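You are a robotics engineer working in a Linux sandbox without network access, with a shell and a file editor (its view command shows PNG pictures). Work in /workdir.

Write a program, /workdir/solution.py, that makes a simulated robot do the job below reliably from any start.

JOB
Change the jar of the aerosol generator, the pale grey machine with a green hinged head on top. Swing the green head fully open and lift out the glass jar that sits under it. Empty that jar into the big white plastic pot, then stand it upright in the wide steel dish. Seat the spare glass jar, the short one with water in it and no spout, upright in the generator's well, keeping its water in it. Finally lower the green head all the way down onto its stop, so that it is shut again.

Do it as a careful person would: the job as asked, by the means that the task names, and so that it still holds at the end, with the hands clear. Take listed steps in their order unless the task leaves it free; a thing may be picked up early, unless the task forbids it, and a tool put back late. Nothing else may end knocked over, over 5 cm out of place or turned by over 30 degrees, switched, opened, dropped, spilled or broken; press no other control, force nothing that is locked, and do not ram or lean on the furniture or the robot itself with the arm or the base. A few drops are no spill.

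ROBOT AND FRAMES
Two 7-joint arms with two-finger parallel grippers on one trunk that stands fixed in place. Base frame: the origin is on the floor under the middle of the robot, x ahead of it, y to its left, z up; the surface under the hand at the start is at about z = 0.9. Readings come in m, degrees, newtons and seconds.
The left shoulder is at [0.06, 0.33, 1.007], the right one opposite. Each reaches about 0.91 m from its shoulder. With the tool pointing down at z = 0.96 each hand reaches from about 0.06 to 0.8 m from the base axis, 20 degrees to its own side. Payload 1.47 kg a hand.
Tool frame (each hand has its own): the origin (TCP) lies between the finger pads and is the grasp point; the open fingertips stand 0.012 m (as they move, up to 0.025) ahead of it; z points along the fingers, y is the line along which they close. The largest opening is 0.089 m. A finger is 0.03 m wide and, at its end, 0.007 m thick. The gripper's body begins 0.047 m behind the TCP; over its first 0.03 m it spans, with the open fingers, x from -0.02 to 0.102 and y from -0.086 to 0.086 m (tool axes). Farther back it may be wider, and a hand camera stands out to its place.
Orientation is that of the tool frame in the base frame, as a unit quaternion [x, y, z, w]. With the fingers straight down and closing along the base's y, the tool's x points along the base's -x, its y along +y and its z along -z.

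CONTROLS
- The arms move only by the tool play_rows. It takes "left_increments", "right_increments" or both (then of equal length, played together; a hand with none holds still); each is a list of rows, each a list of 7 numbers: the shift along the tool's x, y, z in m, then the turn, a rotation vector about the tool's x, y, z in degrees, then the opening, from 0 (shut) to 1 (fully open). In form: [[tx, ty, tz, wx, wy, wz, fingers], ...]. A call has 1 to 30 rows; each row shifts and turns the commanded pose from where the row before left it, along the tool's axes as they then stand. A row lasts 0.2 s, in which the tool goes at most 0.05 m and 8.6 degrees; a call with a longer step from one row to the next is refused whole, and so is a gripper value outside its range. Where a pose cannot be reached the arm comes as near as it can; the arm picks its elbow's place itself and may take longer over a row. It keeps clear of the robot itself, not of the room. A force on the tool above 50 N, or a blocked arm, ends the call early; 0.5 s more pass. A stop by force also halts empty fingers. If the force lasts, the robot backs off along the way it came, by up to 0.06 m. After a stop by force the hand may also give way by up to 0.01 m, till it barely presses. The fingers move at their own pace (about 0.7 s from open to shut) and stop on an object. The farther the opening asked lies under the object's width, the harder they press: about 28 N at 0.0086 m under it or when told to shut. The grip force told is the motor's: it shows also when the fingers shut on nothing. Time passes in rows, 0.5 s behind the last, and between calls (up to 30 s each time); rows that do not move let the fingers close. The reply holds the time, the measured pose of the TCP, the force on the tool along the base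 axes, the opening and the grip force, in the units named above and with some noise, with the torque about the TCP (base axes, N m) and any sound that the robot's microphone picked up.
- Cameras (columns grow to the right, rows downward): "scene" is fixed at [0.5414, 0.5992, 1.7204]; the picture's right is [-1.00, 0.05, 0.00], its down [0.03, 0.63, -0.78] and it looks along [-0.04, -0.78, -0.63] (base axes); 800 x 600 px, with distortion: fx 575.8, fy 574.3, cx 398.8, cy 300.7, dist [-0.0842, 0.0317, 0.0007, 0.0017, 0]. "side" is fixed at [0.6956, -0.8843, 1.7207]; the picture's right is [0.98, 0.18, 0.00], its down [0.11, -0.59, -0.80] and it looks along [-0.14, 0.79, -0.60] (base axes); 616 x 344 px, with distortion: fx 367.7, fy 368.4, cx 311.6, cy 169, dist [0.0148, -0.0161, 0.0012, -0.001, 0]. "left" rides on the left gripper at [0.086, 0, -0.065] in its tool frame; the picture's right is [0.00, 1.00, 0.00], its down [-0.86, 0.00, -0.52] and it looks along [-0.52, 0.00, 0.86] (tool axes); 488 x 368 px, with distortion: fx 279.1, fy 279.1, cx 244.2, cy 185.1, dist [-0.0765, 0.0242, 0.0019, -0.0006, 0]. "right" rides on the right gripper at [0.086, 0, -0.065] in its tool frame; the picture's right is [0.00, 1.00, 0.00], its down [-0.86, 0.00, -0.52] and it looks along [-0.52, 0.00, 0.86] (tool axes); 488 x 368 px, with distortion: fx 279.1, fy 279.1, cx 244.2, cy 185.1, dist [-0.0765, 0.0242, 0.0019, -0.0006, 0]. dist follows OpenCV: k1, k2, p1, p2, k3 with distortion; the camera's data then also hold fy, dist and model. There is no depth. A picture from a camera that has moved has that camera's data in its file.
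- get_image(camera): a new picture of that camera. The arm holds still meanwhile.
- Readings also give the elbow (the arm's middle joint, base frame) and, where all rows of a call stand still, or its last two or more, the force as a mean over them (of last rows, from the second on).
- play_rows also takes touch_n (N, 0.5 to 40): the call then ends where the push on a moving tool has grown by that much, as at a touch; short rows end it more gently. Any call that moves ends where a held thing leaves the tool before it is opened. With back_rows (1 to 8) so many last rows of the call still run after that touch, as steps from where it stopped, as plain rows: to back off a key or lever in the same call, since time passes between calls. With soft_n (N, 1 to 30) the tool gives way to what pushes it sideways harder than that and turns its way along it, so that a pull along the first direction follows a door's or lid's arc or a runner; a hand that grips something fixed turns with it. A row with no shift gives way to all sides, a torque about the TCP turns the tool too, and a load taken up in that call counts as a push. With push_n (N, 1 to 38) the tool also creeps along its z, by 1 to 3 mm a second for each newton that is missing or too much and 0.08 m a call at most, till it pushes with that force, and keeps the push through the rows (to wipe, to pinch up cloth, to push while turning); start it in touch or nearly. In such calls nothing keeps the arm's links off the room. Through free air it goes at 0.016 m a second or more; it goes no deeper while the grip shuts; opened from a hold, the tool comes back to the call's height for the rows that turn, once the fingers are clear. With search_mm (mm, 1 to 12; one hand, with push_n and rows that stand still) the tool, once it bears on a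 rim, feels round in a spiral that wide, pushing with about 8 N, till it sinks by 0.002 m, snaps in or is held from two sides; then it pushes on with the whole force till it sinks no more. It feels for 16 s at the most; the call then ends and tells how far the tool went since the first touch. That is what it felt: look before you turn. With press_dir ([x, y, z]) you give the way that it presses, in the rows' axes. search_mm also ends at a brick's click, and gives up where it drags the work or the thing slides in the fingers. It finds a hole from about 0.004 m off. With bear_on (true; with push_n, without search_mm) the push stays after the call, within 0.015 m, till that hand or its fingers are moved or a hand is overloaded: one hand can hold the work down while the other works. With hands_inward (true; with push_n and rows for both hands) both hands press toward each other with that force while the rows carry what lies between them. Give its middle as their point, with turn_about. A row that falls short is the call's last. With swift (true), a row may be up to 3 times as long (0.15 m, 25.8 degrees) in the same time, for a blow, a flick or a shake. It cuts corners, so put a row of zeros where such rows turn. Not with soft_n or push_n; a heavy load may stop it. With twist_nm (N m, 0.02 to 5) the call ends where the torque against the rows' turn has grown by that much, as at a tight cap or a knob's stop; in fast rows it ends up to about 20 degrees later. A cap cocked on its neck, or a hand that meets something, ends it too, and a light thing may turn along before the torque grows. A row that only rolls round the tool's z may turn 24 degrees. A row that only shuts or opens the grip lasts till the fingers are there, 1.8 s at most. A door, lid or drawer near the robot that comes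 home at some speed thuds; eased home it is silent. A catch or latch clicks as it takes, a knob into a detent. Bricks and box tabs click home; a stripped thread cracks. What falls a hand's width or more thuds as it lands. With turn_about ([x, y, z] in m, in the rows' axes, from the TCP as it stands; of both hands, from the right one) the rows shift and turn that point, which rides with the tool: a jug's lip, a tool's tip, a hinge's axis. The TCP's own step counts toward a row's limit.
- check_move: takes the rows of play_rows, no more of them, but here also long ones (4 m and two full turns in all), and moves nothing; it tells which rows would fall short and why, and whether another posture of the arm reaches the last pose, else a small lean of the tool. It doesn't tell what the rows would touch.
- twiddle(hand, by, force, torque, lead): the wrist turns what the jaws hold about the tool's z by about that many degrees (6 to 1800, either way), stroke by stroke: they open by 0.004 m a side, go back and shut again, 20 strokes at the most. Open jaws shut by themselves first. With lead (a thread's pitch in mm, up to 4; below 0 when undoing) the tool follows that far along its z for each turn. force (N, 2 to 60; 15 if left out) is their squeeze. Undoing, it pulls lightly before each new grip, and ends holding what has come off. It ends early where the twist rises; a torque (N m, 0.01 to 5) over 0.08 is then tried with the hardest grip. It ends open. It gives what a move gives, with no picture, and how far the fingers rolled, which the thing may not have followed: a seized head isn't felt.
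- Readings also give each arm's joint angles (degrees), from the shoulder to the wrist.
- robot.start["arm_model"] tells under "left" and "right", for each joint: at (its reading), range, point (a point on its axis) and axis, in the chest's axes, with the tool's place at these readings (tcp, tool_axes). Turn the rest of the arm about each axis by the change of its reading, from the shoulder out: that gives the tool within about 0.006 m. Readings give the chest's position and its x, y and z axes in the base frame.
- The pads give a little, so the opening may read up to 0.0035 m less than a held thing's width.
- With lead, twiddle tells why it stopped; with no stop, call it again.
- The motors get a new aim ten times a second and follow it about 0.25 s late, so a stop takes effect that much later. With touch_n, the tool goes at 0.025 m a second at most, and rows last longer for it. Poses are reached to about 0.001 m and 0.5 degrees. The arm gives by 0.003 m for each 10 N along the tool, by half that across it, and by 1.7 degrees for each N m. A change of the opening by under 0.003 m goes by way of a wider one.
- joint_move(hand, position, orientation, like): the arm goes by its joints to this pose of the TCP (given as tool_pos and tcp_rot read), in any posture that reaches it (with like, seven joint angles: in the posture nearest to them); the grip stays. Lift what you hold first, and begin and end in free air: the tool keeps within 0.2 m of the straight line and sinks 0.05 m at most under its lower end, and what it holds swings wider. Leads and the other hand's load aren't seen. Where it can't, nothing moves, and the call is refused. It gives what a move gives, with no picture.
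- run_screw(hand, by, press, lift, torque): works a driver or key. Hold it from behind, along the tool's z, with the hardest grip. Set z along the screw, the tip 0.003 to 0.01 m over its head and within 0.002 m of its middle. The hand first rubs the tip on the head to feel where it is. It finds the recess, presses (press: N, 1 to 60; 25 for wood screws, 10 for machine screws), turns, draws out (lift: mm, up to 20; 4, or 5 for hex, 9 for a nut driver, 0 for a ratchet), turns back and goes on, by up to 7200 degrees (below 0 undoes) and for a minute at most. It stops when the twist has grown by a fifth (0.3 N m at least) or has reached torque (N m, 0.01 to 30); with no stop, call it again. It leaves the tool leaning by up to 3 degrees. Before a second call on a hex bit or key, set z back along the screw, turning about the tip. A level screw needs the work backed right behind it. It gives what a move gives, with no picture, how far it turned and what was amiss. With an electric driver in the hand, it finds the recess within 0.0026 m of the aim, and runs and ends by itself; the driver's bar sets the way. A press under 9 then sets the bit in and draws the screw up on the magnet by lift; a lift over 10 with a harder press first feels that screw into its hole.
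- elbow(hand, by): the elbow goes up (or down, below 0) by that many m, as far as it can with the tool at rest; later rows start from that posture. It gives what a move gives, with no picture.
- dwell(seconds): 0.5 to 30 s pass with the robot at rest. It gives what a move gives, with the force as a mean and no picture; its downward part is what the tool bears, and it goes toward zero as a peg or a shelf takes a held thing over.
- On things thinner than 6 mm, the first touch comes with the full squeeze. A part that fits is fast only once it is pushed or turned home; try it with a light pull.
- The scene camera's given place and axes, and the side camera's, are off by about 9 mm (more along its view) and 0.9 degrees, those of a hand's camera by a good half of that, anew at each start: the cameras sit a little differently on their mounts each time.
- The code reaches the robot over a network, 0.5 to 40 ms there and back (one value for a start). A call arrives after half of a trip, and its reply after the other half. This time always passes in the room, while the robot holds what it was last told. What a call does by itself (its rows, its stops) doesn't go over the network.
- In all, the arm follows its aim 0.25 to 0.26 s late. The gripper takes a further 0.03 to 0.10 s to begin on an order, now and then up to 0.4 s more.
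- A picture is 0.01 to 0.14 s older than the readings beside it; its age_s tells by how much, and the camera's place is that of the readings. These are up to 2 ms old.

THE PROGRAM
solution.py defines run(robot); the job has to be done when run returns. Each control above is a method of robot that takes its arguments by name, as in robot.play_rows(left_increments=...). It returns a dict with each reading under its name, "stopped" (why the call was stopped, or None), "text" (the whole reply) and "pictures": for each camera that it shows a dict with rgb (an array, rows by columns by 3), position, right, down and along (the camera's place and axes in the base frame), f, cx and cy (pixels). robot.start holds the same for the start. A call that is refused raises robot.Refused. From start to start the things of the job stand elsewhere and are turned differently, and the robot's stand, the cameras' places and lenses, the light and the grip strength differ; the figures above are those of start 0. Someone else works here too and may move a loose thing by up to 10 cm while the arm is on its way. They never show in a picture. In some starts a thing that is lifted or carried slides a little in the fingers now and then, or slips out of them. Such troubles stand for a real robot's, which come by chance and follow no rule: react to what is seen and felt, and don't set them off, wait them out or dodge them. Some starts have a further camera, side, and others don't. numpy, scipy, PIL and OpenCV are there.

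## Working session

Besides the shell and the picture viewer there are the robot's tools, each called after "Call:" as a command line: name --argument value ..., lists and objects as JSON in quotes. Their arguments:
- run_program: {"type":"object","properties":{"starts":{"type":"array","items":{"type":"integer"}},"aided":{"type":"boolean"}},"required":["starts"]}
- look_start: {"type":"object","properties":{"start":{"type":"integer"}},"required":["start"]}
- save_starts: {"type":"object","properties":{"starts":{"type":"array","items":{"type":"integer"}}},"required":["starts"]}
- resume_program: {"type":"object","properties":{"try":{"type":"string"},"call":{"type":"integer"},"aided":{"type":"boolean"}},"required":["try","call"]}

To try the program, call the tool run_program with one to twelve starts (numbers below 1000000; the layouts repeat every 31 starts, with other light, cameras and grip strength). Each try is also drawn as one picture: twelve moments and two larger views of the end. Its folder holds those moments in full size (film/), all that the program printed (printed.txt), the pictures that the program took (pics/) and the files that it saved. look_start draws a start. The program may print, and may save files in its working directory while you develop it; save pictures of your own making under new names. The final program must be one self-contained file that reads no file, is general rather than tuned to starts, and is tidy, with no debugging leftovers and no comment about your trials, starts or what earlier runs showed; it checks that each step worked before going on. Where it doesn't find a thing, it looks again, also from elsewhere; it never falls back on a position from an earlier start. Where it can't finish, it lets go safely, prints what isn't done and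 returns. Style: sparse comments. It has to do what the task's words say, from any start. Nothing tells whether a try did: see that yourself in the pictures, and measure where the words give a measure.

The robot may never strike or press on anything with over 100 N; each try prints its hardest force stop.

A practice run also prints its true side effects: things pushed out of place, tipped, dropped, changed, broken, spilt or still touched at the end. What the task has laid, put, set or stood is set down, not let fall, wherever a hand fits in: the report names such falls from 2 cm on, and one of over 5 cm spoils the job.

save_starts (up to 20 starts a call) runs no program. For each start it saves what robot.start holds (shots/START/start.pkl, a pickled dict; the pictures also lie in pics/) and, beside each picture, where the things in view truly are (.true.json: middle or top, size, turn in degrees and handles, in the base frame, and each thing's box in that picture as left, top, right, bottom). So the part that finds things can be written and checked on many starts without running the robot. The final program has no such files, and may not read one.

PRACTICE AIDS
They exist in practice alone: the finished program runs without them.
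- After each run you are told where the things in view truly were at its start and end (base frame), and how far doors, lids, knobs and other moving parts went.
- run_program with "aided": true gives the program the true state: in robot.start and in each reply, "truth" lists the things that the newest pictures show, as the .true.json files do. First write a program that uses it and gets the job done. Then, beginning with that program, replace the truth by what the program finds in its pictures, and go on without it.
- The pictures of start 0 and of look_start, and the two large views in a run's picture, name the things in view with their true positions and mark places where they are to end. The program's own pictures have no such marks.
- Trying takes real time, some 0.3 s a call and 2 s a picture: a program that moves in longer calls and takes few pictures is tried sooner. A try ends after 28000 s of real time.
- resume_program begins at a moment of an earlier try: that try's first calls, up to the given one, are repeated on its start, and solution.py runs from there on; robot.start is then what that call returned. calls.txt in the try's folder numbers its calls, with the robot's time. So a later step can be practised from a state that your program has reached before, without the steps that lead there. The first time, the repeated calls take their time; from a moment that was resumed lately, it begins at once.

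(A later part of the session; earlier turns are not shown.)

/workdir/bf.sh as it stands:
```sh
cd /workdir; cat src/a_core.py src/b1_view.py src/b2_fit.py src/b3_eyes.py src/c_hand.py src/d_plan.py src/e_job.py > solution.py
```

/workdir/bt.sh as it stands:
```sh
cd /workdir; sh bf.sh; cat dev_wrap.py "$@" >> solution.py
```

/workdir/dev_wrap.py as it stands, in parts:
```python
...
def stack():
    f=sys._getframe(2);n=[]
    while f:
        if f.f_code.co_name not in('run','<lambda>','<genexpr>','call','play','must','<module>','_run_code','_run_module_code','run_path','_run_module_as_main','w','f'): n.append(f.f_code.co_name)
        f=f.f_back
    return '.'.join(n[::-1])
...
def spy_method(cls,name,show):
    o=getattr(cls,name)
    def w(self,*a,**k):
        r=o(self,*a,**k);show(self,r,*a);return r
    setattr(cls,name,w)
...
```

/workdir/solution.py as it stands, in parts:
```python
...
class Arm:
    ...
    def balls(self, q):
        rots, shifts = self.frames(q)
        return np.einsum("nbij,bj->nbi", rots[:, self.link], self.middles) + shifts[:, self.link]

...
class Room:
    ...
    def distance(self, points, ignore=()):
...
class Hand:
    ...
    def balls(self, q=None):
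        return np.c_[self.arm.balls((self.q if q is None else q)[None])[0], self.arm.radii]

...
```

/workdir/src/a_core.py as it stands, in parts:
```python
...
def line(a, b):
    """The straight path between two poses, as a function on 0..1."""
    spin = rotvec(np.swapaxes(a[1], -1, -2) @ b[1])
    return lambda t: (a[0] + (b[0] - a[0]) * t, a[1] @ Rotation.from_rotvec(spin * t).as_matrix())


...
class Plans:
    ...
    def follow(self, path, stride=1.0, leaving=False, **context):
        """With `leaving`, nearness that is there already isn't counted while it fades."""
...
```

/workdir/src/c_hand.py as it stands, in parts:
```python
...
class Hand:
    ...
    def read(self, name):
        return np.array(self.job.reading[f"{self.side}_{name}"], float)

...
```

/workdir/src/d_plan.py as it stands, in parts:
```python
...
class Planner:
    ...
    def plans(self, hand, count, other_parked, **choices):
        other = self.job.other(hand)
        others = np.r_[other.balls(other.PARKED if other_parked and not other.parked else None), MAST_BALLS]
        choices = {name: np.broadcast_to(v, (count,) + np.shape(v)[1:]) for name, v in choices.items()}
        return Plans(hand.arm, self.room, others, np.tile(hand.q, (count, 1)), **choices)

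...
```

```bash
cd /workdir && cat src/e_job.py; cat dev_wrap.py
```

```text
# ---------------------------------------------------------------- the job

class Job:
    TRIES = 4
    # Where a hand looks from: place from the well (y to the hand's own side), height, azimuth, pitch.
    VIEWS = ((-0.5, 0.42, 1.28, -5, 40), (-0.3, 0.3, 1.28, -40, 55), (-0.46, 0.16, 1.28, 25, 48),
             (-0.44, 0.05, 1.18, 5, 15))

    def __init__(self, robot):
        self.robot, self.reading = robot, robot.start
        self.rng = np.random.default_rng(0)
        self.room = Room()
        self.hands = [Hand(self, side) for side in SIDES]
        self.planner = Planner(self)
        self.jar, self.emptied = OLD, False

    def other(self, hand):
        return self.hands[1 - self.hands.index(hand)]

    def park(self, hand):
        for _ in range(self.TRIES):
            if hand.parked:
                return
            plan = self.planner.park(hand)
            hand.parked = plan["cost"] < Plans.TOO_COSTLY and hand.travel(plan)
            if not hand.parked:
                plan = self.planner.unwind(hand)
                if plan["worst"][:3].max() < 1:
                    hand.travel(plan)
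        if not hand.parked:
            raise Failure(f"no free way for the {hand.side} arm")

    def park_both(self):
        for hand in sorted(self.hands, key=lambda h: -abs(h.aim[0][1])):
            self.park(hand)

    def reach(self, way):
        """Brings the better hand to where a step begins; gives it with its plan from there."""
        well = self.room.generator.well
        hands = [hand for hand in self.hands if np.linalg.norm((well - hand.arm.shoulder)[:2]) < 0.86]
        if not hands:
            raise Failure("the generator is out of reach")
        for _ in range(self.TRIES):
            plans = {hand: way(hand) for hand in hands}
            hand = min(hands, key=lambda h: plans[h]["cost"] + 0.3 * h.parked)
            self.park(self.other(hand))
            if plans[hand]["cost"] >= Plans.TOO_COSTLY:
                if hand.parked:
                    self.room.trim_clutter()
                self.park(hand)
            elif hand.travel(plans[hand]):
                plan = way(hand, plans[hand])
                if plan["cost"] < min(plans[hand]["cost"] + 2.0, Plans.TOO_COSTLY):
                    return hand, plan
        raise Failure("no free way for either arm")

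    def look_from(self, hand, plan):
        return [self.eyes.take(hand.side)] if plan["cost"] < Plans.TOO_COSTLY and hand.travel(plan) else []

    def look_round(self):
        self.park_both()
        views, well = self.eyes.take_fixed(), self.room.generator.well
        for hand in self.hands:
            middle = hand.arm.shoulder[1]
            sign = np.sign(middle)
            for x, y, z, azimuth, pitch in self.VIEWS:
                place = vec(max(well[0] + x, 0.29), np.clip(well[1] + sign * y, middle - 0.38, middle + 0.38), z)
                views += self.look_from(hand, self.planner.view(hand, place, sign * azimuth, pitch))
            self.park(hand)
        return views

    def look_closer(self, feet):
        views = []
        for hand in self.hands:
            for foot in feet:
                views += self.look_from(hand, self.planner.view_of(hand, foot))
            self.park(hand)
        return views

    def survey(self):
        eyes = self.eyes
        if not (self.room.generator or eyes.spot_generator(eyes.start_views)):
            self.park_both()
            if not eyes.spot_generator([eyes.take(camera) for camera in eyes.mounts]):
                raise Failure("the generator isn't in view")
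        views, seen_closely = self.look_round(), []
        if not eyes.calibrated:
            calibrate(views + eyes.start_views, eyes.mounts)
            views += [view for view in eyes.start_views if view.hand]
            if not eyes.locate_generator(views):
                raise Failure("the generator doesn't show clearly")
        while missing := eyes.survey(views, seen_closely):
            if missing in seen_closely:
                raise Failure(f"the {missing} isn't standing anywhere in view")
            seen_closely.append(missing)
            views += self.look_closer([foot for _, foot in eyes.on_table(missing, views)[:2]])

    def see_head(self, hand):
        for _ in range(2):
            if self.eyes.head(hand):
                return self.room.generator
            hand.must(hand.backed(0.04))
        raise Failure("the generator's head isn't in view")

    def swing_head(self, stop):
        for _ in range(self.TRIES):
            hand, _ = self.reach(lambda *how: self.planner.head(stop, *how))
            if abs(self.see_head(hand).angle - stop) > 5 and self.pinch(hand):
                gen = self.room.generator
                near, end = (HEAD_OPEN - 6.0, HEAD_OPEN - 1.5) if stop else (8.0, -1.0)
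                if hand.move(gen.swing(gen.angle, near), step=0.015):
                    hand.move(gen.swing(near, end), step=0.0006)
                hand.set_fingers(TAB_WIDTH + 0.014)
                hand.must(hand.backed(0.04))
                gen.angle = stop
            gen = self.room.generator
            pressed = abs(gen.angle - stop) <= 5 and self.press_home(hand, stop)
            hand.set_fingers(MAX_OPENING)
            hand.must(gen.view_pose(gen.angle))
            if abs(self.see_head(hand).angle - stop) < 3 and pressed:
                self.room.generator.angle = stop
                return
        raise Failure("the head didn't reach its stop")

    def pinch(self, hand):
        gen = self.room.generator
        hand.must(gen.pinch_pose(gen.angle, 0.05))
        gen = self.see_head(hand)
        hand.set_fingers(TAB_WIDTH + 0.02)
        hand.must(gen.pinch_pose(gen.angle, 0.025))
        goal = gen.pinch_pose(gen.angle)
        if hand.move(goal, step=0.004, touch=8) and np.linalg.norm(hand.pose[0] - goal[0]) > 0.0025:
            hand.move(goal, step=0.004, touch=8)
        if np.linalg.norm(hand.pose[0] - goal[0]) < 0.005:
            hand.set_fingers(TAB_WIDTH - 0.005)
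            if hand.opening > TAB_WIDTH - 0.003:
                return True
            hand.set_fingers(TAB_WIDTH + 0.02)
        hand.must(hand.backed(0.04))
        return False

    def press_home(self, hand, stop):
        gen = self.room.generator
        hand.set_fingers(0.0)
        if stop < HEAD_OPEN:
            hand.must(hand.shifted(UP * 0.03))
        hand.must(gen.press_pose(stop, 0.02))
        if hand.move(gen.press_pose(stop, 0.008), touch=5):
            hand.move(gen.press_pose(stop, -0.006), step=0.0007, touch=5)
        off = np.linalg.norm(hand.pose[0] - gen.press_pose(stop, 0.0)[0])
        hand.must(gen.press_pose(stop, 0.025))
        return off < 0.005

    def take(self):
        for _ in range(self.TRIES):
            hand, plan = self.reach(lambda *how: self.planner.errand(self.jar, *how))
            if self.close_in(hand, plan):
                return hand
        raise Failure(f"the {self.jar} couldn't be gripped")

    def look_for_jar(self, hand):
        """Tells whether the jar shows from the empty hand; where it doesn't, all is surveyed anew."""
        if self.eyes.find(self.jar, hand):
            return True
        self.withdraw(hand)
        self.survey()
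        return False

    def withdraw(self, hand):
        """Takes an open hand away from a jar that may be standing at its fingers."""
        gap = (self.room.feet[self.jar] + UP * GRIP_HEIGHT - hand.aim[0]) @ hand.aim[1][:, 2]
        if gap < 0.09:
            hand.must(hand.backed(min(0.1 - gap, 0.1)))
        hand.must(hand.shifted(UP * 0.06))

    def close_in(self, hand, plan):
        grasp, azimuth = Grasp(plan["pitch"]), plan["pick"]
        for _ in range(2 * self.TRIES):
            if not self.look_for_jar(hand):
                return False
            foot = self.room.feet[self.jar]
            p, rot = grasp.pose(foot, azimuth)
            off = rot.T @ (p - hand.aim[0])
            if np.hypot(off[0], off[1]) > 0.007:
                if off[2] < 0.09:
                    hand.must(hand.backed(min(0.1 - off[2], 0.06)))
                if self.planner.errand(self.jar, hand, plan)["cost"] > min(plan["cost"] + 2.0, Plans.TOO_COSTLY):
                    hand.must(hand.shifted(UP * 0.08))
                    return False
                hand.must(grasp.pose(foot, azimuth, 0.1))
            elif off[2] > 0.07:
                hand.must(grasp.pose(foot, azimuth, 0.05))
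            elif not hand.move((p, rot), touch=5):
                hand.must(hand.backed(0.06))
            else:
                hand.set_fingers(2 * JAR_R - 0.013)
                if abs(hand.opening - 2 * JAR_R) < 0.004:
                    hand.grasp = grasp
                    self.eyes.held(hand, standing=True)
                    return True
                hand.set_fingers(MAX_OPENING)
                hand.must(hand.backed(0.1))
        return False

    def lift(self, hand):
        """Lifts the jar clear; tells whether it is still held low enough to be carried."""
        foot = hand.foot
        for goal in (foot + UP * CLEAR, self.room.generator.door(hand.azimuth) if in_well(foot) else above(foot)):
            hand.must(hand.carrying(goal), step=0.015)
            self.eyes.held(hand)
            if hand.grasp.height > GRIP_HEIGHT + 0.016:
                return False
        return True

    def planned(self, hand, way, *arguments):
        for attempt in range(self.TRIES):
            if attempt >= 2:
                self.room.trim_clutter()
            plan = way(self.planner.holding(hand), *arguments)
            if plan["cost"] < Plans.TOO_COSTLY:
                return plan
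        raise Failure(f"no free way on with the {self.jar}")

    def still_there(self, name, hand, just_seen=False):
        """With `just_seen`, a thing that the held jar now hides counts as there unless it shows elsewhere."""
        before = self.room.feet[name]
        return (self.eyes.find(name, hand) or just_seen) and np.linalg.norm(self.room.feet[name] - before) < 0.025

    def empty(self, hand):
        feet = self.room.feet
        for attempt in range(self.TRIES):
            plan = self.planned(hand, self.planner.onward, OLD)
            azimuth, aside = plan["pour"], plan["aside"]
            hand.must(hand.carrying(above(feet[POT], azimuth, Planner.STAND_OFF + JAR_R), azimuth))
            hand.raise_elbow()
            if not self.still_there(POT, hand):
                continue
            hand.must(hand.carrying(pour_foot(feet[POT], azimuth, aside)))
            poured = self.still_there(POT, hand, attempt > 0)
            if poured:
                self.pour(hand, feet[POT], azimuth, aside)
            hand.must(hand.carrying(above(hand.foot)))
            if poured and not self.eyes.shows_water(hand):
                self.emptied, hand.grasp.level = True, JAR_FLOOR
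                return
        raise Failure("the old jar couldn't be emptied")

    def pour(self, hand, pot, azimuth, aside):
        def tipping(a, b):
            return lambda t: hand.grasp.pouring(pot, azimuth, aside, a + (b - a) * t)

        hand.must(tipping(0, 45))
        hand.must(tipping(45, Planner.POUR_TILT), degrees=2.5)
        hand.rest(3.0)
        hand.must(tipping(Planner.POUR_TILT, 0))

    def bring_near(self, hand, place):
        azimuth = self.planned(hand, self.planner.set_down, place, self.jar)["down"]
        hand.must(hand.carrying(above(place, azimuth, Planner.STAND_OFF), azimuth))
        hand.raise_elbow()

    def lower(self, hand, foot):
        """Lowers the jar till it stands; gives how far over the expected place that was."""
        hand.must(hand.carrying(foot + UP * 0.025))
        if hand.move(hand.carrying(foot - UP * 0.015), step=0.003, touch=4):
            return -np.inf
        return hand.foot[2] - foot[2]

    def let_go(self, hand, height):
        self.room.feet[self.jar], hand.grasp = vec(*hand.foot[:2], height), None
        self.eyes.axes[self.jar] = np.eye(3)
        hand.set_fingers(MAX_OPENING)
        hand.must(hand.backed(0.1))

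    def stand_in_dish(self, hand):
        feet = self.room.feet
        self.eyes.held(hand)
        for attempt in range(self.TRIES):
            self.bring_near(hand, feet[DISH] + UP * DISH_FLOOR)
            if not self.still_there(DISH, hand):
                continue
            hand.must(hand.carrying(above(feet[DISH])))
            hand.must(hand.carrying(feet[DISH] + UP * (DISH_H + 0.03)))
            over_dish = self.still_there(DISH, hand, attempt > 0)
            if over_dish and abs(self.lower(hand, feet[DISH] + UP * DISH_FLOOR)) < 0.012:
                return self.let_go(hand, TABLE + DISH_FLOOR)
            hand.must(hand.carrying(above(hand.foot)))
        raise Failure("the old jar found no stand in the dish")

    def bring_over_well(self, hand):
        azimuth = self.planned(hand, self.planner.seat, self.jar)["seat"]
        hand.must(hand.carrying(self.room.generator.door(azimuth), azimuth))
        hand.raise_elbow()
        self.eyes.held(hand)
        hand.must(hand.carrying(self.eyes.well(hand) + UP * CLEAR))
        self.eyes.held(hand)

    def seat(self, hand):
        for _ in range(self.TRIES):
            if np.linalg.norm((hand.foot - self.room.generator.well)[:2]) > 0.01:
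                self.bring_over_well(hand)
            well = self.room.generator.well
            height = self.lower(hand, well)
            if height > 0.006:
                hand.feel_down()
                height = hand.foot[2] - well[2]
            if abs(height) < 0.01:
                return self.let_go(hand, well[2])
            hand.must(hand.carrying(well + UP * CLEAR))
            hand.must(hand.carrying(self.room.generator.door(hand.azimuth)))
        raise Failure(f"the {self.jar} didn't go into the well")

    def put_back(self, hand):
        foot = self.room.feet[self.jar]
        if in_well(foot):
            return self.seat(hand)
        if np.linalg.norm((hand.foot - foot)[:2]) > 0.03:
            self.bring_near(hand, foot)
            hand.must(hand.carrying(above(foot)))
        self.lower(hand, foot)
        self.let_go(hand, foot[2])

    def in_place(self):
        feet = self.room.feet
        if self.eyes.axes[self.jar][2, 2] < np.cos(np.radians(6)):
            return False
        if self.jar == SPARE:
            return np.linalg.norm(feet[SPARE] - self.room.generator.well) < 0.008
        return self.emptied and np.linalg.norm(feet[OLD] - feet[DISH] - UP * DISH_FLOOR) < 0.03

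    def handle(self, jar):
        self.jar = jar
        for _ in range(self.TRIES):
            if self.in_place():
                return
            hand = self.take()
            try:
                if not self.lift(hand):
                    self.put_back(hand)
                elif jar == SPARE:
                    self.seat(hand)
                else:
                    if not self.emptied:
                        self.empty(hand)
                    self.stand_in_dish(hand)
            except Slipped:
                self.let_slip(hand)
                self.survey()
            else:
                if self.look_for_jar(hand):
                    self.withdraw(hand)
        if not self.in_place():
            raise Failure(f"the {jar} didn't get to its place")

    def let_slip(self, hand):
        """Forgets where the jar was and draws the opened fingers away from where it may have landed."""
        self.room.feet.pop(self.jar)
        hand.grasp = None
        hand.set_fingers(MAX_OPENING)
        if hand.aim[0][2] < CARRY_Z + 0.025:
            hand.move(hand.backed(0.1))

    def stand_down(self):
        """Puts back what is held and takes the hands away, as far as that still goes."""
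        for hand in self.hands:
            if hand.grasp:
                with suppress(Failure, Slipped, self.robot.Refused):
                    self.put_back(hand)
                    continue
                with suppress(Slipped, self.robot.Refused):
                    if hand.grasp:
                        hand.move(hand.shifted(UP * (TABLE - 0.01 - hand.foot[2])), step=0.004, touch=4)
                self.let_slip(hand)
            elif hand.fingers < 1:
                hand.set_fingers(MAX_OPENING)
                hand.move(hand.backed(0.06))
        with suppress(Failure, self.robot.Refused):
            self.park_both()


def run(robot):
    job = Job(robot)
    steps = [("open the head", lambda: job.swing_head(HEAD_OPEN)),
             ("empty the old jar and stand it in the dish", lambda: job.handle(OLD)),
             ("seat the spare jar", lambda: job.handle(SPARE)),
             ("shut the head", lambda: job.swing_head(0.0))]
    for _ in range(3):
        try:
            job.survey()
            while steps:
                steps[0][1]()
                del steps[0]
        except (Failure, robot.Refused) as reason:
            print(f"Held up: {reason}.")
        job.stand_down()
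        if not steps:
            return
    print(f"Not done: {'; '.join(name for name, _ in steps)}.")

import pickle,time,sys
np.set_printoptions(precision=4,suppress=True,linewidth=200)
NAMES={POT:'waste water pot',DISH:'steel parts dish',SPARE:'spare jar',OLD:'generator jar'}
def stack():
    f=sys._getframe(2);n=[]
    while f:
        if f.f_code.co_name not in('run','<lambda>','<genexpr>','call','play','must','<module>','_run_code','_run_module_code','run_path','_run_module_as_main','w','f'): n.append(f.f_code.co_name)
        f=f.f_back
    return '.'.join(n[::-1])
class Spy:
    def __init__(s,r):
        s.r=r;s.start=r.start;s.Refused=r.Refused;s.T={};s.log=[];s.last=r.start;s.job=None;s.n=0;s.upd(r.start)
        s.log.append(dict(tag='start',start={k:v for k,v in r.start.items()},truth=dict(s.T)))
    def upd(s,r):
        for t in r.get('truth',[]):
            o=s.T.get(t['name'])
            held=s.job and any(h.grasp for h in s.job.hands) and 'jar' in t['name']
            if o and 'centre' in t and t['name'] not in('generator head','memory card','lab bottle','cap') and not held and np.linalg.norm(np.subtract(t['centre'],o['centre']))>.004 and not('jar' in t['name'] and o.get('held')):
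                print('!! MOVED',t['name'],o['centre'],t['centre'],t.get('tilt'),'t',s.last['time_s'],'call',s.n)
            s.T[t['name']]=dict(t,held=bool(held))
    def foot(s,n):
        t=s.T.get(NAMES[n])
        return np.array(t['centre'][:2]+[t['centre'][2]-JAR_H/2+.0005 if 'jar' in n else TABLE]) if t else np.full(3,np.nan)
    def get_image(s,camera):
        r=s.r.get_image(camera=camera);s.n+=1;s.upd(r);g=[h.grasp for h in s.job.hands if h.grasp]
        s.log.append(dict(tag=stack(),n=s.n,cam=camera,pic=r['pictures'][camera],truth=dict(s.T),seen=[t['name'] for t in r.get('truth',[])],reading={k:v for k,v in s.last.items() if k not in('pictures','truth','arm_model')},grasp=g and dict(vars(g[0])),
            feet=dict(s.job.room.feet),gen=s.job.room.generator and dict(vars(s.job.room.generator)),jar=s.job.jar,emptied=s.job.emptied))
        return r
    def __getattr__(s,name):
        def f(**k):
            r=getattr(s.r,name)(**k);s.n+=1
            if 'time_s' in r: s.last=r
            s.upd(r)
            extra=[l for l in r['text'].split('\n') if l and not l.startswith(('left_','right_','time_s','chest','left joints','right joints')) and l!=r['stopped'] and not(name=='elbow' and 'out of reach' in l)]
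            if (r['stopped'] and 'as much as was asked' not in r['stopped']) or [e for e in extra if 'as much as was' not in e and('heard' in e or 'press_home' not in stack())]:
                side='left' if 'left_increments' in k or k.get('hand')=='left' else 'right';st=r['stopped'] or ''
                print(' *',s.n,stack(),'t',r['time_s'],side[0],r[side+'_tool_pos'],'op',r[side+'_opening'],'TOUCH' if 'as much as was asked' in st else st[:75],[e[:90] for e in extra if 'as much as was' not in e])
            return r
        return f
def spy_method(cls,name,show):
    o=getattr(cls,name)
    def w(self,*a,**k):
        r=o(self,*a,**k);show(self,r,*a);return r
    setattr(cls,name,w)
def pl(b): return '%.1f %s %s'%(b['cost'],b['worst'].round(1).tolist(),' '.join('%s%d'%(k[:3],b[k]) for k in('pitch','pick','pour','aside','down','seat') if k in b))
def mm(v): return (np.asarray(v)*1e3).round(1).tolist()
def big(v,lim): return np.abs(v).max()>lim
spy_method(Job,'reach',lambda j,r,*a:r[1]['cost']>2.5 and print('reach',j.robot.n,r[0].side,pl(r[1])))
spy_method(Job,'planned',lambda j,r,*a:r['cost']>2.5 and print('onward',j.robot.n,pl(r)))
spy_method(Job,'pinch',lambda j,r,h:(not r or abs(h.read('ft_force')).max()>5) and print('  pinch',j.robot.n,r,h.opening,h.read('ft_force')))
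spy_method(Job,'press_home',lambda j,r,h,st:r or print('  press',j.robot.n,r))
spy_method(Job,'lower',lambda j,r,*a:abs(r)>.003 and print('  lower',j.robot.n,'%.1f mm'%(r*1000)))
spy_method(Job,'look_round',lambda j,r,*a:sum(v.hand is not None for v in r)<8 and print('  views',[v.camera[0] for v in r]))
spy_method(Planner,'unwind',lambda j,r,*a:print('  UNWIND',j.job.robot.n,pl(r)))
def true_gen(s):
    t=s.T.get('well of the generator');h=s.T.get('generator head')
    return Generator(t['top'] if t else [np.nan]*3,0,h['now'] if h else np.nan)
def d_survey(e,r,views,*a):
    s=e.job.robot;o={n[:3]:f-s.foot(n) for n,f in e.room.feet.items()};o['gen']=e.room.generator.well-true_gen(s).well;jar=e.job.jar
    if r or big(list(o.values()),.003) or s.n>100: print('  survey',s.n,r,{k:mm(v) for k,v in o.items() if big(v,.002)},'tilt',s.T.get(NAMES[jar],{}).get('tilt'),round(np.degrees(np.arccos(min(1,e.axes[jar][2,2])))))
spy_method(Eyes,'survey',d_survey)
def d_find(e,r,n,h):
    s=e.job.robot;d=e.room.feet[n]-s.foot(n)
    if not r or big(d,.005 if n in RIMS else .0035): print('  find',s.n,n,r,mm(d))
spy_method(Eyes,'find',d_find)
def d_head(e,r,h):
    s=e.job.robot;t=true_gen(s);g=e.room.generator
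    d=g.head_point(PINCH,g.angle)-t.head_point(PINCH,t.angle)
    if not r or big(d,.0025): print('  head',s.n,r,mm(d),round(g.angle,1),t.angle)
spy_method(Eyes,'head',d_head)
def held_err(e,h):
    s=e.job.robot;t=s.T.get(NAMES[e.job.jar]);g=h.grasp
    if not t: return np.zeros(3),0,0
    p,rot=h.pose;az=h.azimuth;tilt=np.degrees(np.arctan2(-rot[2,2],rot[:,2]@heading(az)))-g.pitch
    return p-turn(heading(az+90),tilt)@(g.ahead*heading(az)+(g.height-.0393)*UP)-t['centre'],tilt,t['tilt']
def d_held(e,r,h,*a):
    d,tilt,tt=held_err(e,h)
    if big(d[:2],.003) or abs(d[2])>.004 or abs(abs(tilt)-tt)>3 or abs(h.grasp.height-GRIP_HEIGHT)>.008 and not getattr(e,'told',0): print('  held',e.job.robot.n,mm(d),'h %.0f tilt %.0f/%d'%(h.grasp.height*1e3,tilt,tt));e.told=1
spy_method(Eyes,'held',d_held)
spy_method(Eyes,'well',lambda e,r,h:big(r-true_gen(e.job.robot).well,.0017) and print('  well',e.job.robot.n,mm(r-true_gen(e.job.robot).well)))
_init=Job.__init__
def init(j,r): _init(j,r);r.job=j
Job.__init__=init
_run=run
def run(robot):
    s=Spy(robot);t=time.process_time()
    try: _run(s)
    finally:
        pickle.dump(s.log,open('log.pkl','wb'));pickle.dump(s.job.eyes.mounts,open('mounts.pkl','wb'));print('cpu %.0f'%(time.process_time()-t),'pics',len(s.log))
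```

```bash
cd /workdir && cp -r src src_bak_ctx10 && cat t_el2.py t_el4.py blk.py; nproc; free -g
```

```text
"""dry run of all travels with an elbow that searches both ways; python t_el2.py seed layouts..."""
from hz import *
import json
cv2.setNumThreads(1)
exec(open('src/c_hand.py').read()+open('src/d_plan.py').read()+open('src/e_job.py').read())
class Eyes:
    def __init__(s,j): pass
class Rb: pass
def sweep(arm,q0):
    pose=arm.pose(q0[None]);Q=[q0];H=[]
    for sign in(1,-1):
        q=q0[None];prev=None
        for k in range(13):
            _,rates,lift=arm.rates(q);way=np.linalg.svd(rates[0].T)[2][-1][None]
            way*=sign*np.sign(way[0,np.abs(way[0]).argmax()]) if prev is None else np.sign(way[0]@prev[0])
            prev=way;q,miss=arm.toward(np.clip(q+.25*way,arm.low,arm.high),pose,2)
            if miss[0]>.001 or np.minimum(q-arm.low,arm.high-q).min()<.02: break
            Q.append(q[0])
    Q=np.array(Q);rots,shifts=arm.frames(Q);H=rots[:,3,2]@arm.points[3]+shifts[:,3,2]
    return Q[H.argmax()],H.max()-H[0]
REC=[]
def setq(h,q):
    h.job.reading[h.side+'_joint angles']=np.degrees(q)
def move(h,path,**k):
    path=path if callable(path) else line(h.aim,path);q=h.q[None]
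    for t in np.linspace(0,1,steps_for(path,.03,6)+1)[1:]: q,miss=h.arm.toward(q,path(t),3)
    setq(h,q[0]);h.aim=path(1.0);return True
def raise_elbow(h):
    q=h.q;m=h.arm.raising(q[None])[-1][0];g,gain=sweep(h.arm,q)
    d=np.linalg.norm((h.aim[0]-.22*h.aim[1][:,2]-h.arm.shoulder)[:2])
    REC.append((TAG,d,gain,np.degrees(np.linalg.norm(m-q)),np.degrees(np.linalg.norm(g-m)) if gain>.004 else 0));setq(h,m)
Hand.move=move;Hand.raise_elbow=raise_elbow
seed=int(sys.argv[1])
for n in sys.argv[2:]:
    rb=Rb();rb.start=pickle.load(open(f'shots/{n}/start.pkl','rb'));T={t['name']:t for f in glob.glob(f'shots/{n}/pics/*.true.json') for t in json.load(open(f))['things']}
    j=Job(rb);j.reading=dict(rb.start);j.rng=j.planner.rng=np.random.default_rng(seed*100+int(n));room=j.room
    room.generator=g=Generator(T['well of the generator']['top'],0,0)
    j.eyes.take_fixed=lambda:[];j.eyes.take=lambda c:c
    try:
        TAG=n+' survey';V=j.look_round()
        room.feet={k:np.array(T[v]['centre'][:2]+[T[v]['centre'][2]-JAR_H/2 if 'jar' in k else TABLE]) for k,v in NAMES.items()};room.set_clutter(np.zeros(Room.SHAPE[:2])+.001)
        TAG=n+' head';h,p=j.reach(lambda *a:j.planner.head(100,*a));g.angle=100;h.move(g.view_pose(100))
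        TAG=n+' old';h,p=j.reach(lambda *a:j.planner.errand(OLD,*a))
        TAG=n+' spare';room.feet[OLD]=room.feet[DISH]+UP*DISH_FLOOR;h,p=j.reach(lambda *a:j.planner.errand(SPARE,*a))
        TAG=n+' park';j.park_both()
        print(n,'views',len(V),flush=True)
    except Exception as e: print(n,TAG,repr(e))
    pickle.dump(REC,open(f'view/el_{seed}.pkl','wb'))
"""can the arm get out of odd postures? python t_el4.py seed count"""
src=open('t_el2.py').read().split('seed=int')[0];exec(src)
rng=np.random.default_rng(int(sys.argv[1]))
def job(n):
    rb=Rb();rb.start=pickle.load(open(f'shots/{n}/start.pkl','rb'));T={t['name']:t for f in glob.glob(f'shots/{n}/pics/*.true.json') for t in json.load(open(f))['things']}
    j=Job(rb);j.reading=dict(rb.start);j.rng=j.planner.rng=rng;j.room.generator=Generator(T['well of the generator']['top'],0,0)
    for h in j.hands: setq(h,h.PARKED);p=h.arm.pose(h.q[None]);h.aim=p[0][0],p[1][0];h.parked=True
    return j
TAG=''
def trial(j,h,q):
    setq(h,q);p=h.arm.pose(q[None]);h.aim=p[0][0],p[1][0];h.parked=False;REC.clear()
    c=j.planner.plans(h,1,False).crowding(q[None])[0]
    try: j.park(h);r='ok'
    except Failure: r='STUCK'
    print(r,np.degrees(q).round(),c.round(1),'legs',len(REC),np.degrees(h.q).round(),flush=True)
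j=job(1054);h=j.hands[0]
for k in range(3): trial(j,h,np.radians([-143.3,-71.6,-5.0,120.7,77.3,160.5,-79.7]))
for k in range(int(sys.argv[2])):
    j=job(rng.choice([n for n in range(31) if n!=3]));h=j.hands[k%2];well=j.room.generator.well;middle=h.arm.shoulder[1];sign=np.sign(middle)
    x,y,z,az,pitch=Job.VIEWS[rng.integers(4)]
    h.travel(j.planner.view(h,vec(max(well[0]+x,.29),np.clip(well[1]+sign*y,middle-.38,middle+.38),z),sign*az,pitch))
    q=h.q[None];pose=h.arm.pose(q);prev=rng.normal(size=7)
    for s in range(rng.integers(3,13)):
        way=np.linalg.svd(h.arm.rates(q)[1][0].T)[2][-1];way*=np.sign(way@prev);prev=way
        q2,miss=h.arm.toward(np.clip(q+.25*way,h.arm.low,h.arm.high),pose,2)
        if miss[0]>.001 or j.planner.plans(h,1,False).crowding(q2)[0,:2].max()>1: break
        q=q2
    trial(j,h,q[0])
"""dwell calls that are not the usual ones (2 presses, 2 set-downs, the pour); python blk.py 061"""
import sys,glob
for pre in sys.argv[1:]:
  for d in sorted(glob.glob(f'runs/{pre}_*')):
    C=[l.split() for l in open(d+'/calls.txt')];k=[c[3][:4] for c in C]
    odd=[(C[i][0],''.join(x[0] for x in k[max(i-3,0):i+3])) for i in range(len(k)) if k[i]=='dwel' and ('elbo' in k[max(i-2,0):i+3] or 'get_'==k[min(i+1,len(k)-1)])]
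    print(d.split('/')[1],len(C),k.count('dwel'),odd)
2
               total        used        free      shared  buff/cache   available
Mem:               3           0           2           0           1           3
Swap:              0           0           0
```

```bash
cd /workdir && cat > t_el5.py <<'EOF'
"""how often still_free rejects in dry runs; python t_el5.py seed layouts"""
src=open('t_el2.py').read();a,b=src.split('seed=int');exec(a)
_sf=Planner.still_free;N=[0,0]
def sf(s,hand,goal,plan):
    r=_sf(s,hand,goal,plan);N[0]+=1
    if not r:
        p=s.plans(hand,1,False);p.follow(line(hand.aim,goal),.8,leaving=True);N[1]+=1
        print('  REJ',TAG,hand.side,p.worst[0].round(2),plan['worst'].round(2),flush=True)
    return r
Planner.still_free=sf
exec('seed=int'+b);print(N)
EOF
(OMP_NUM_THREADS=1 python t_el5.py 1 0 1 2 4 5 6 7 8 9 10 11 12 13 14 15 > view/e5a.txt 2>&1 &) ; OMP_NUM_THREADS=1 timeout 560 python t_el5.py 2 16 17 18 19 20 21 22 23 24 25 26 27 28 29 30 > view/e5b.txt 2>&1; cat view/e5a.txt view/e5b.txt
```

```text
0 views 8
1 views 8
2 views 8
4 views 8
5 views 8
6 views 8
7 views 8
8 views 8
9 views 8
10 views 8
11 views 8
12 views 8
13 views 8
14 views 8
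15 views 8
[518, 0]
16 views 8
17 views 8
18 views 8
19 views 8
20 views 8
21 views 8
22 views 8
23 views 8
24 views 8
25 views 8
26 views 8
27 views 8
28 views 8
29 views 8
30 views 8
[514, 0]
```

```bash
cd /workdir && cat >> dev_wrap.py <<'EOF'
def d_free(pl_,r,h,goal,plan):
    if not r:
        p=pl_.plans(h,1,False);p.follow(line(h.aim,goal),.8,leaving=True);print('  NOTFREE',h.job.robot.n,stack(),p.worst[0].round(2),plan['worst'].round(2))
spy_method(Planner,'still_free',d_free)
GAPS=[]
def d_gap(h,r,*a):
    room=h.job.room
    if room.clutter is None: return
    b=h.balls();m=(h.arm.link>=2)&(h.arm.link<7)
    g=room.distance(b[m,:3])-b[m,3];k=g.argmin()
    GAPS.append((round(float(g[k])*1e3),h.job.robot.n,int(h.arm.link[m][k]),stack().split('.')[-3:]))
spy_method(Hand,'call',d_gap)
_run2=run
def run(robot):
    try: _run2(robot)
    finally: print('least gaps',sorted(GAPS)[:2])
EOF
sh bt.sh && python -c "import ast;ast.parse(open('solution.py').read())" && python -c "
for n in (1060,1062,258,259,260,261,262,264,265,266,267,268,269,271,272): print(n,n%31,end='; ')"
```

```text
1060 6; 1062 8; 258 10; 259 11; 260 12; 261 13; 262 14; 264 16; 265 17; 266 18; 267 19; 268 20; 269 21; 271 23; 272 24; 
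```

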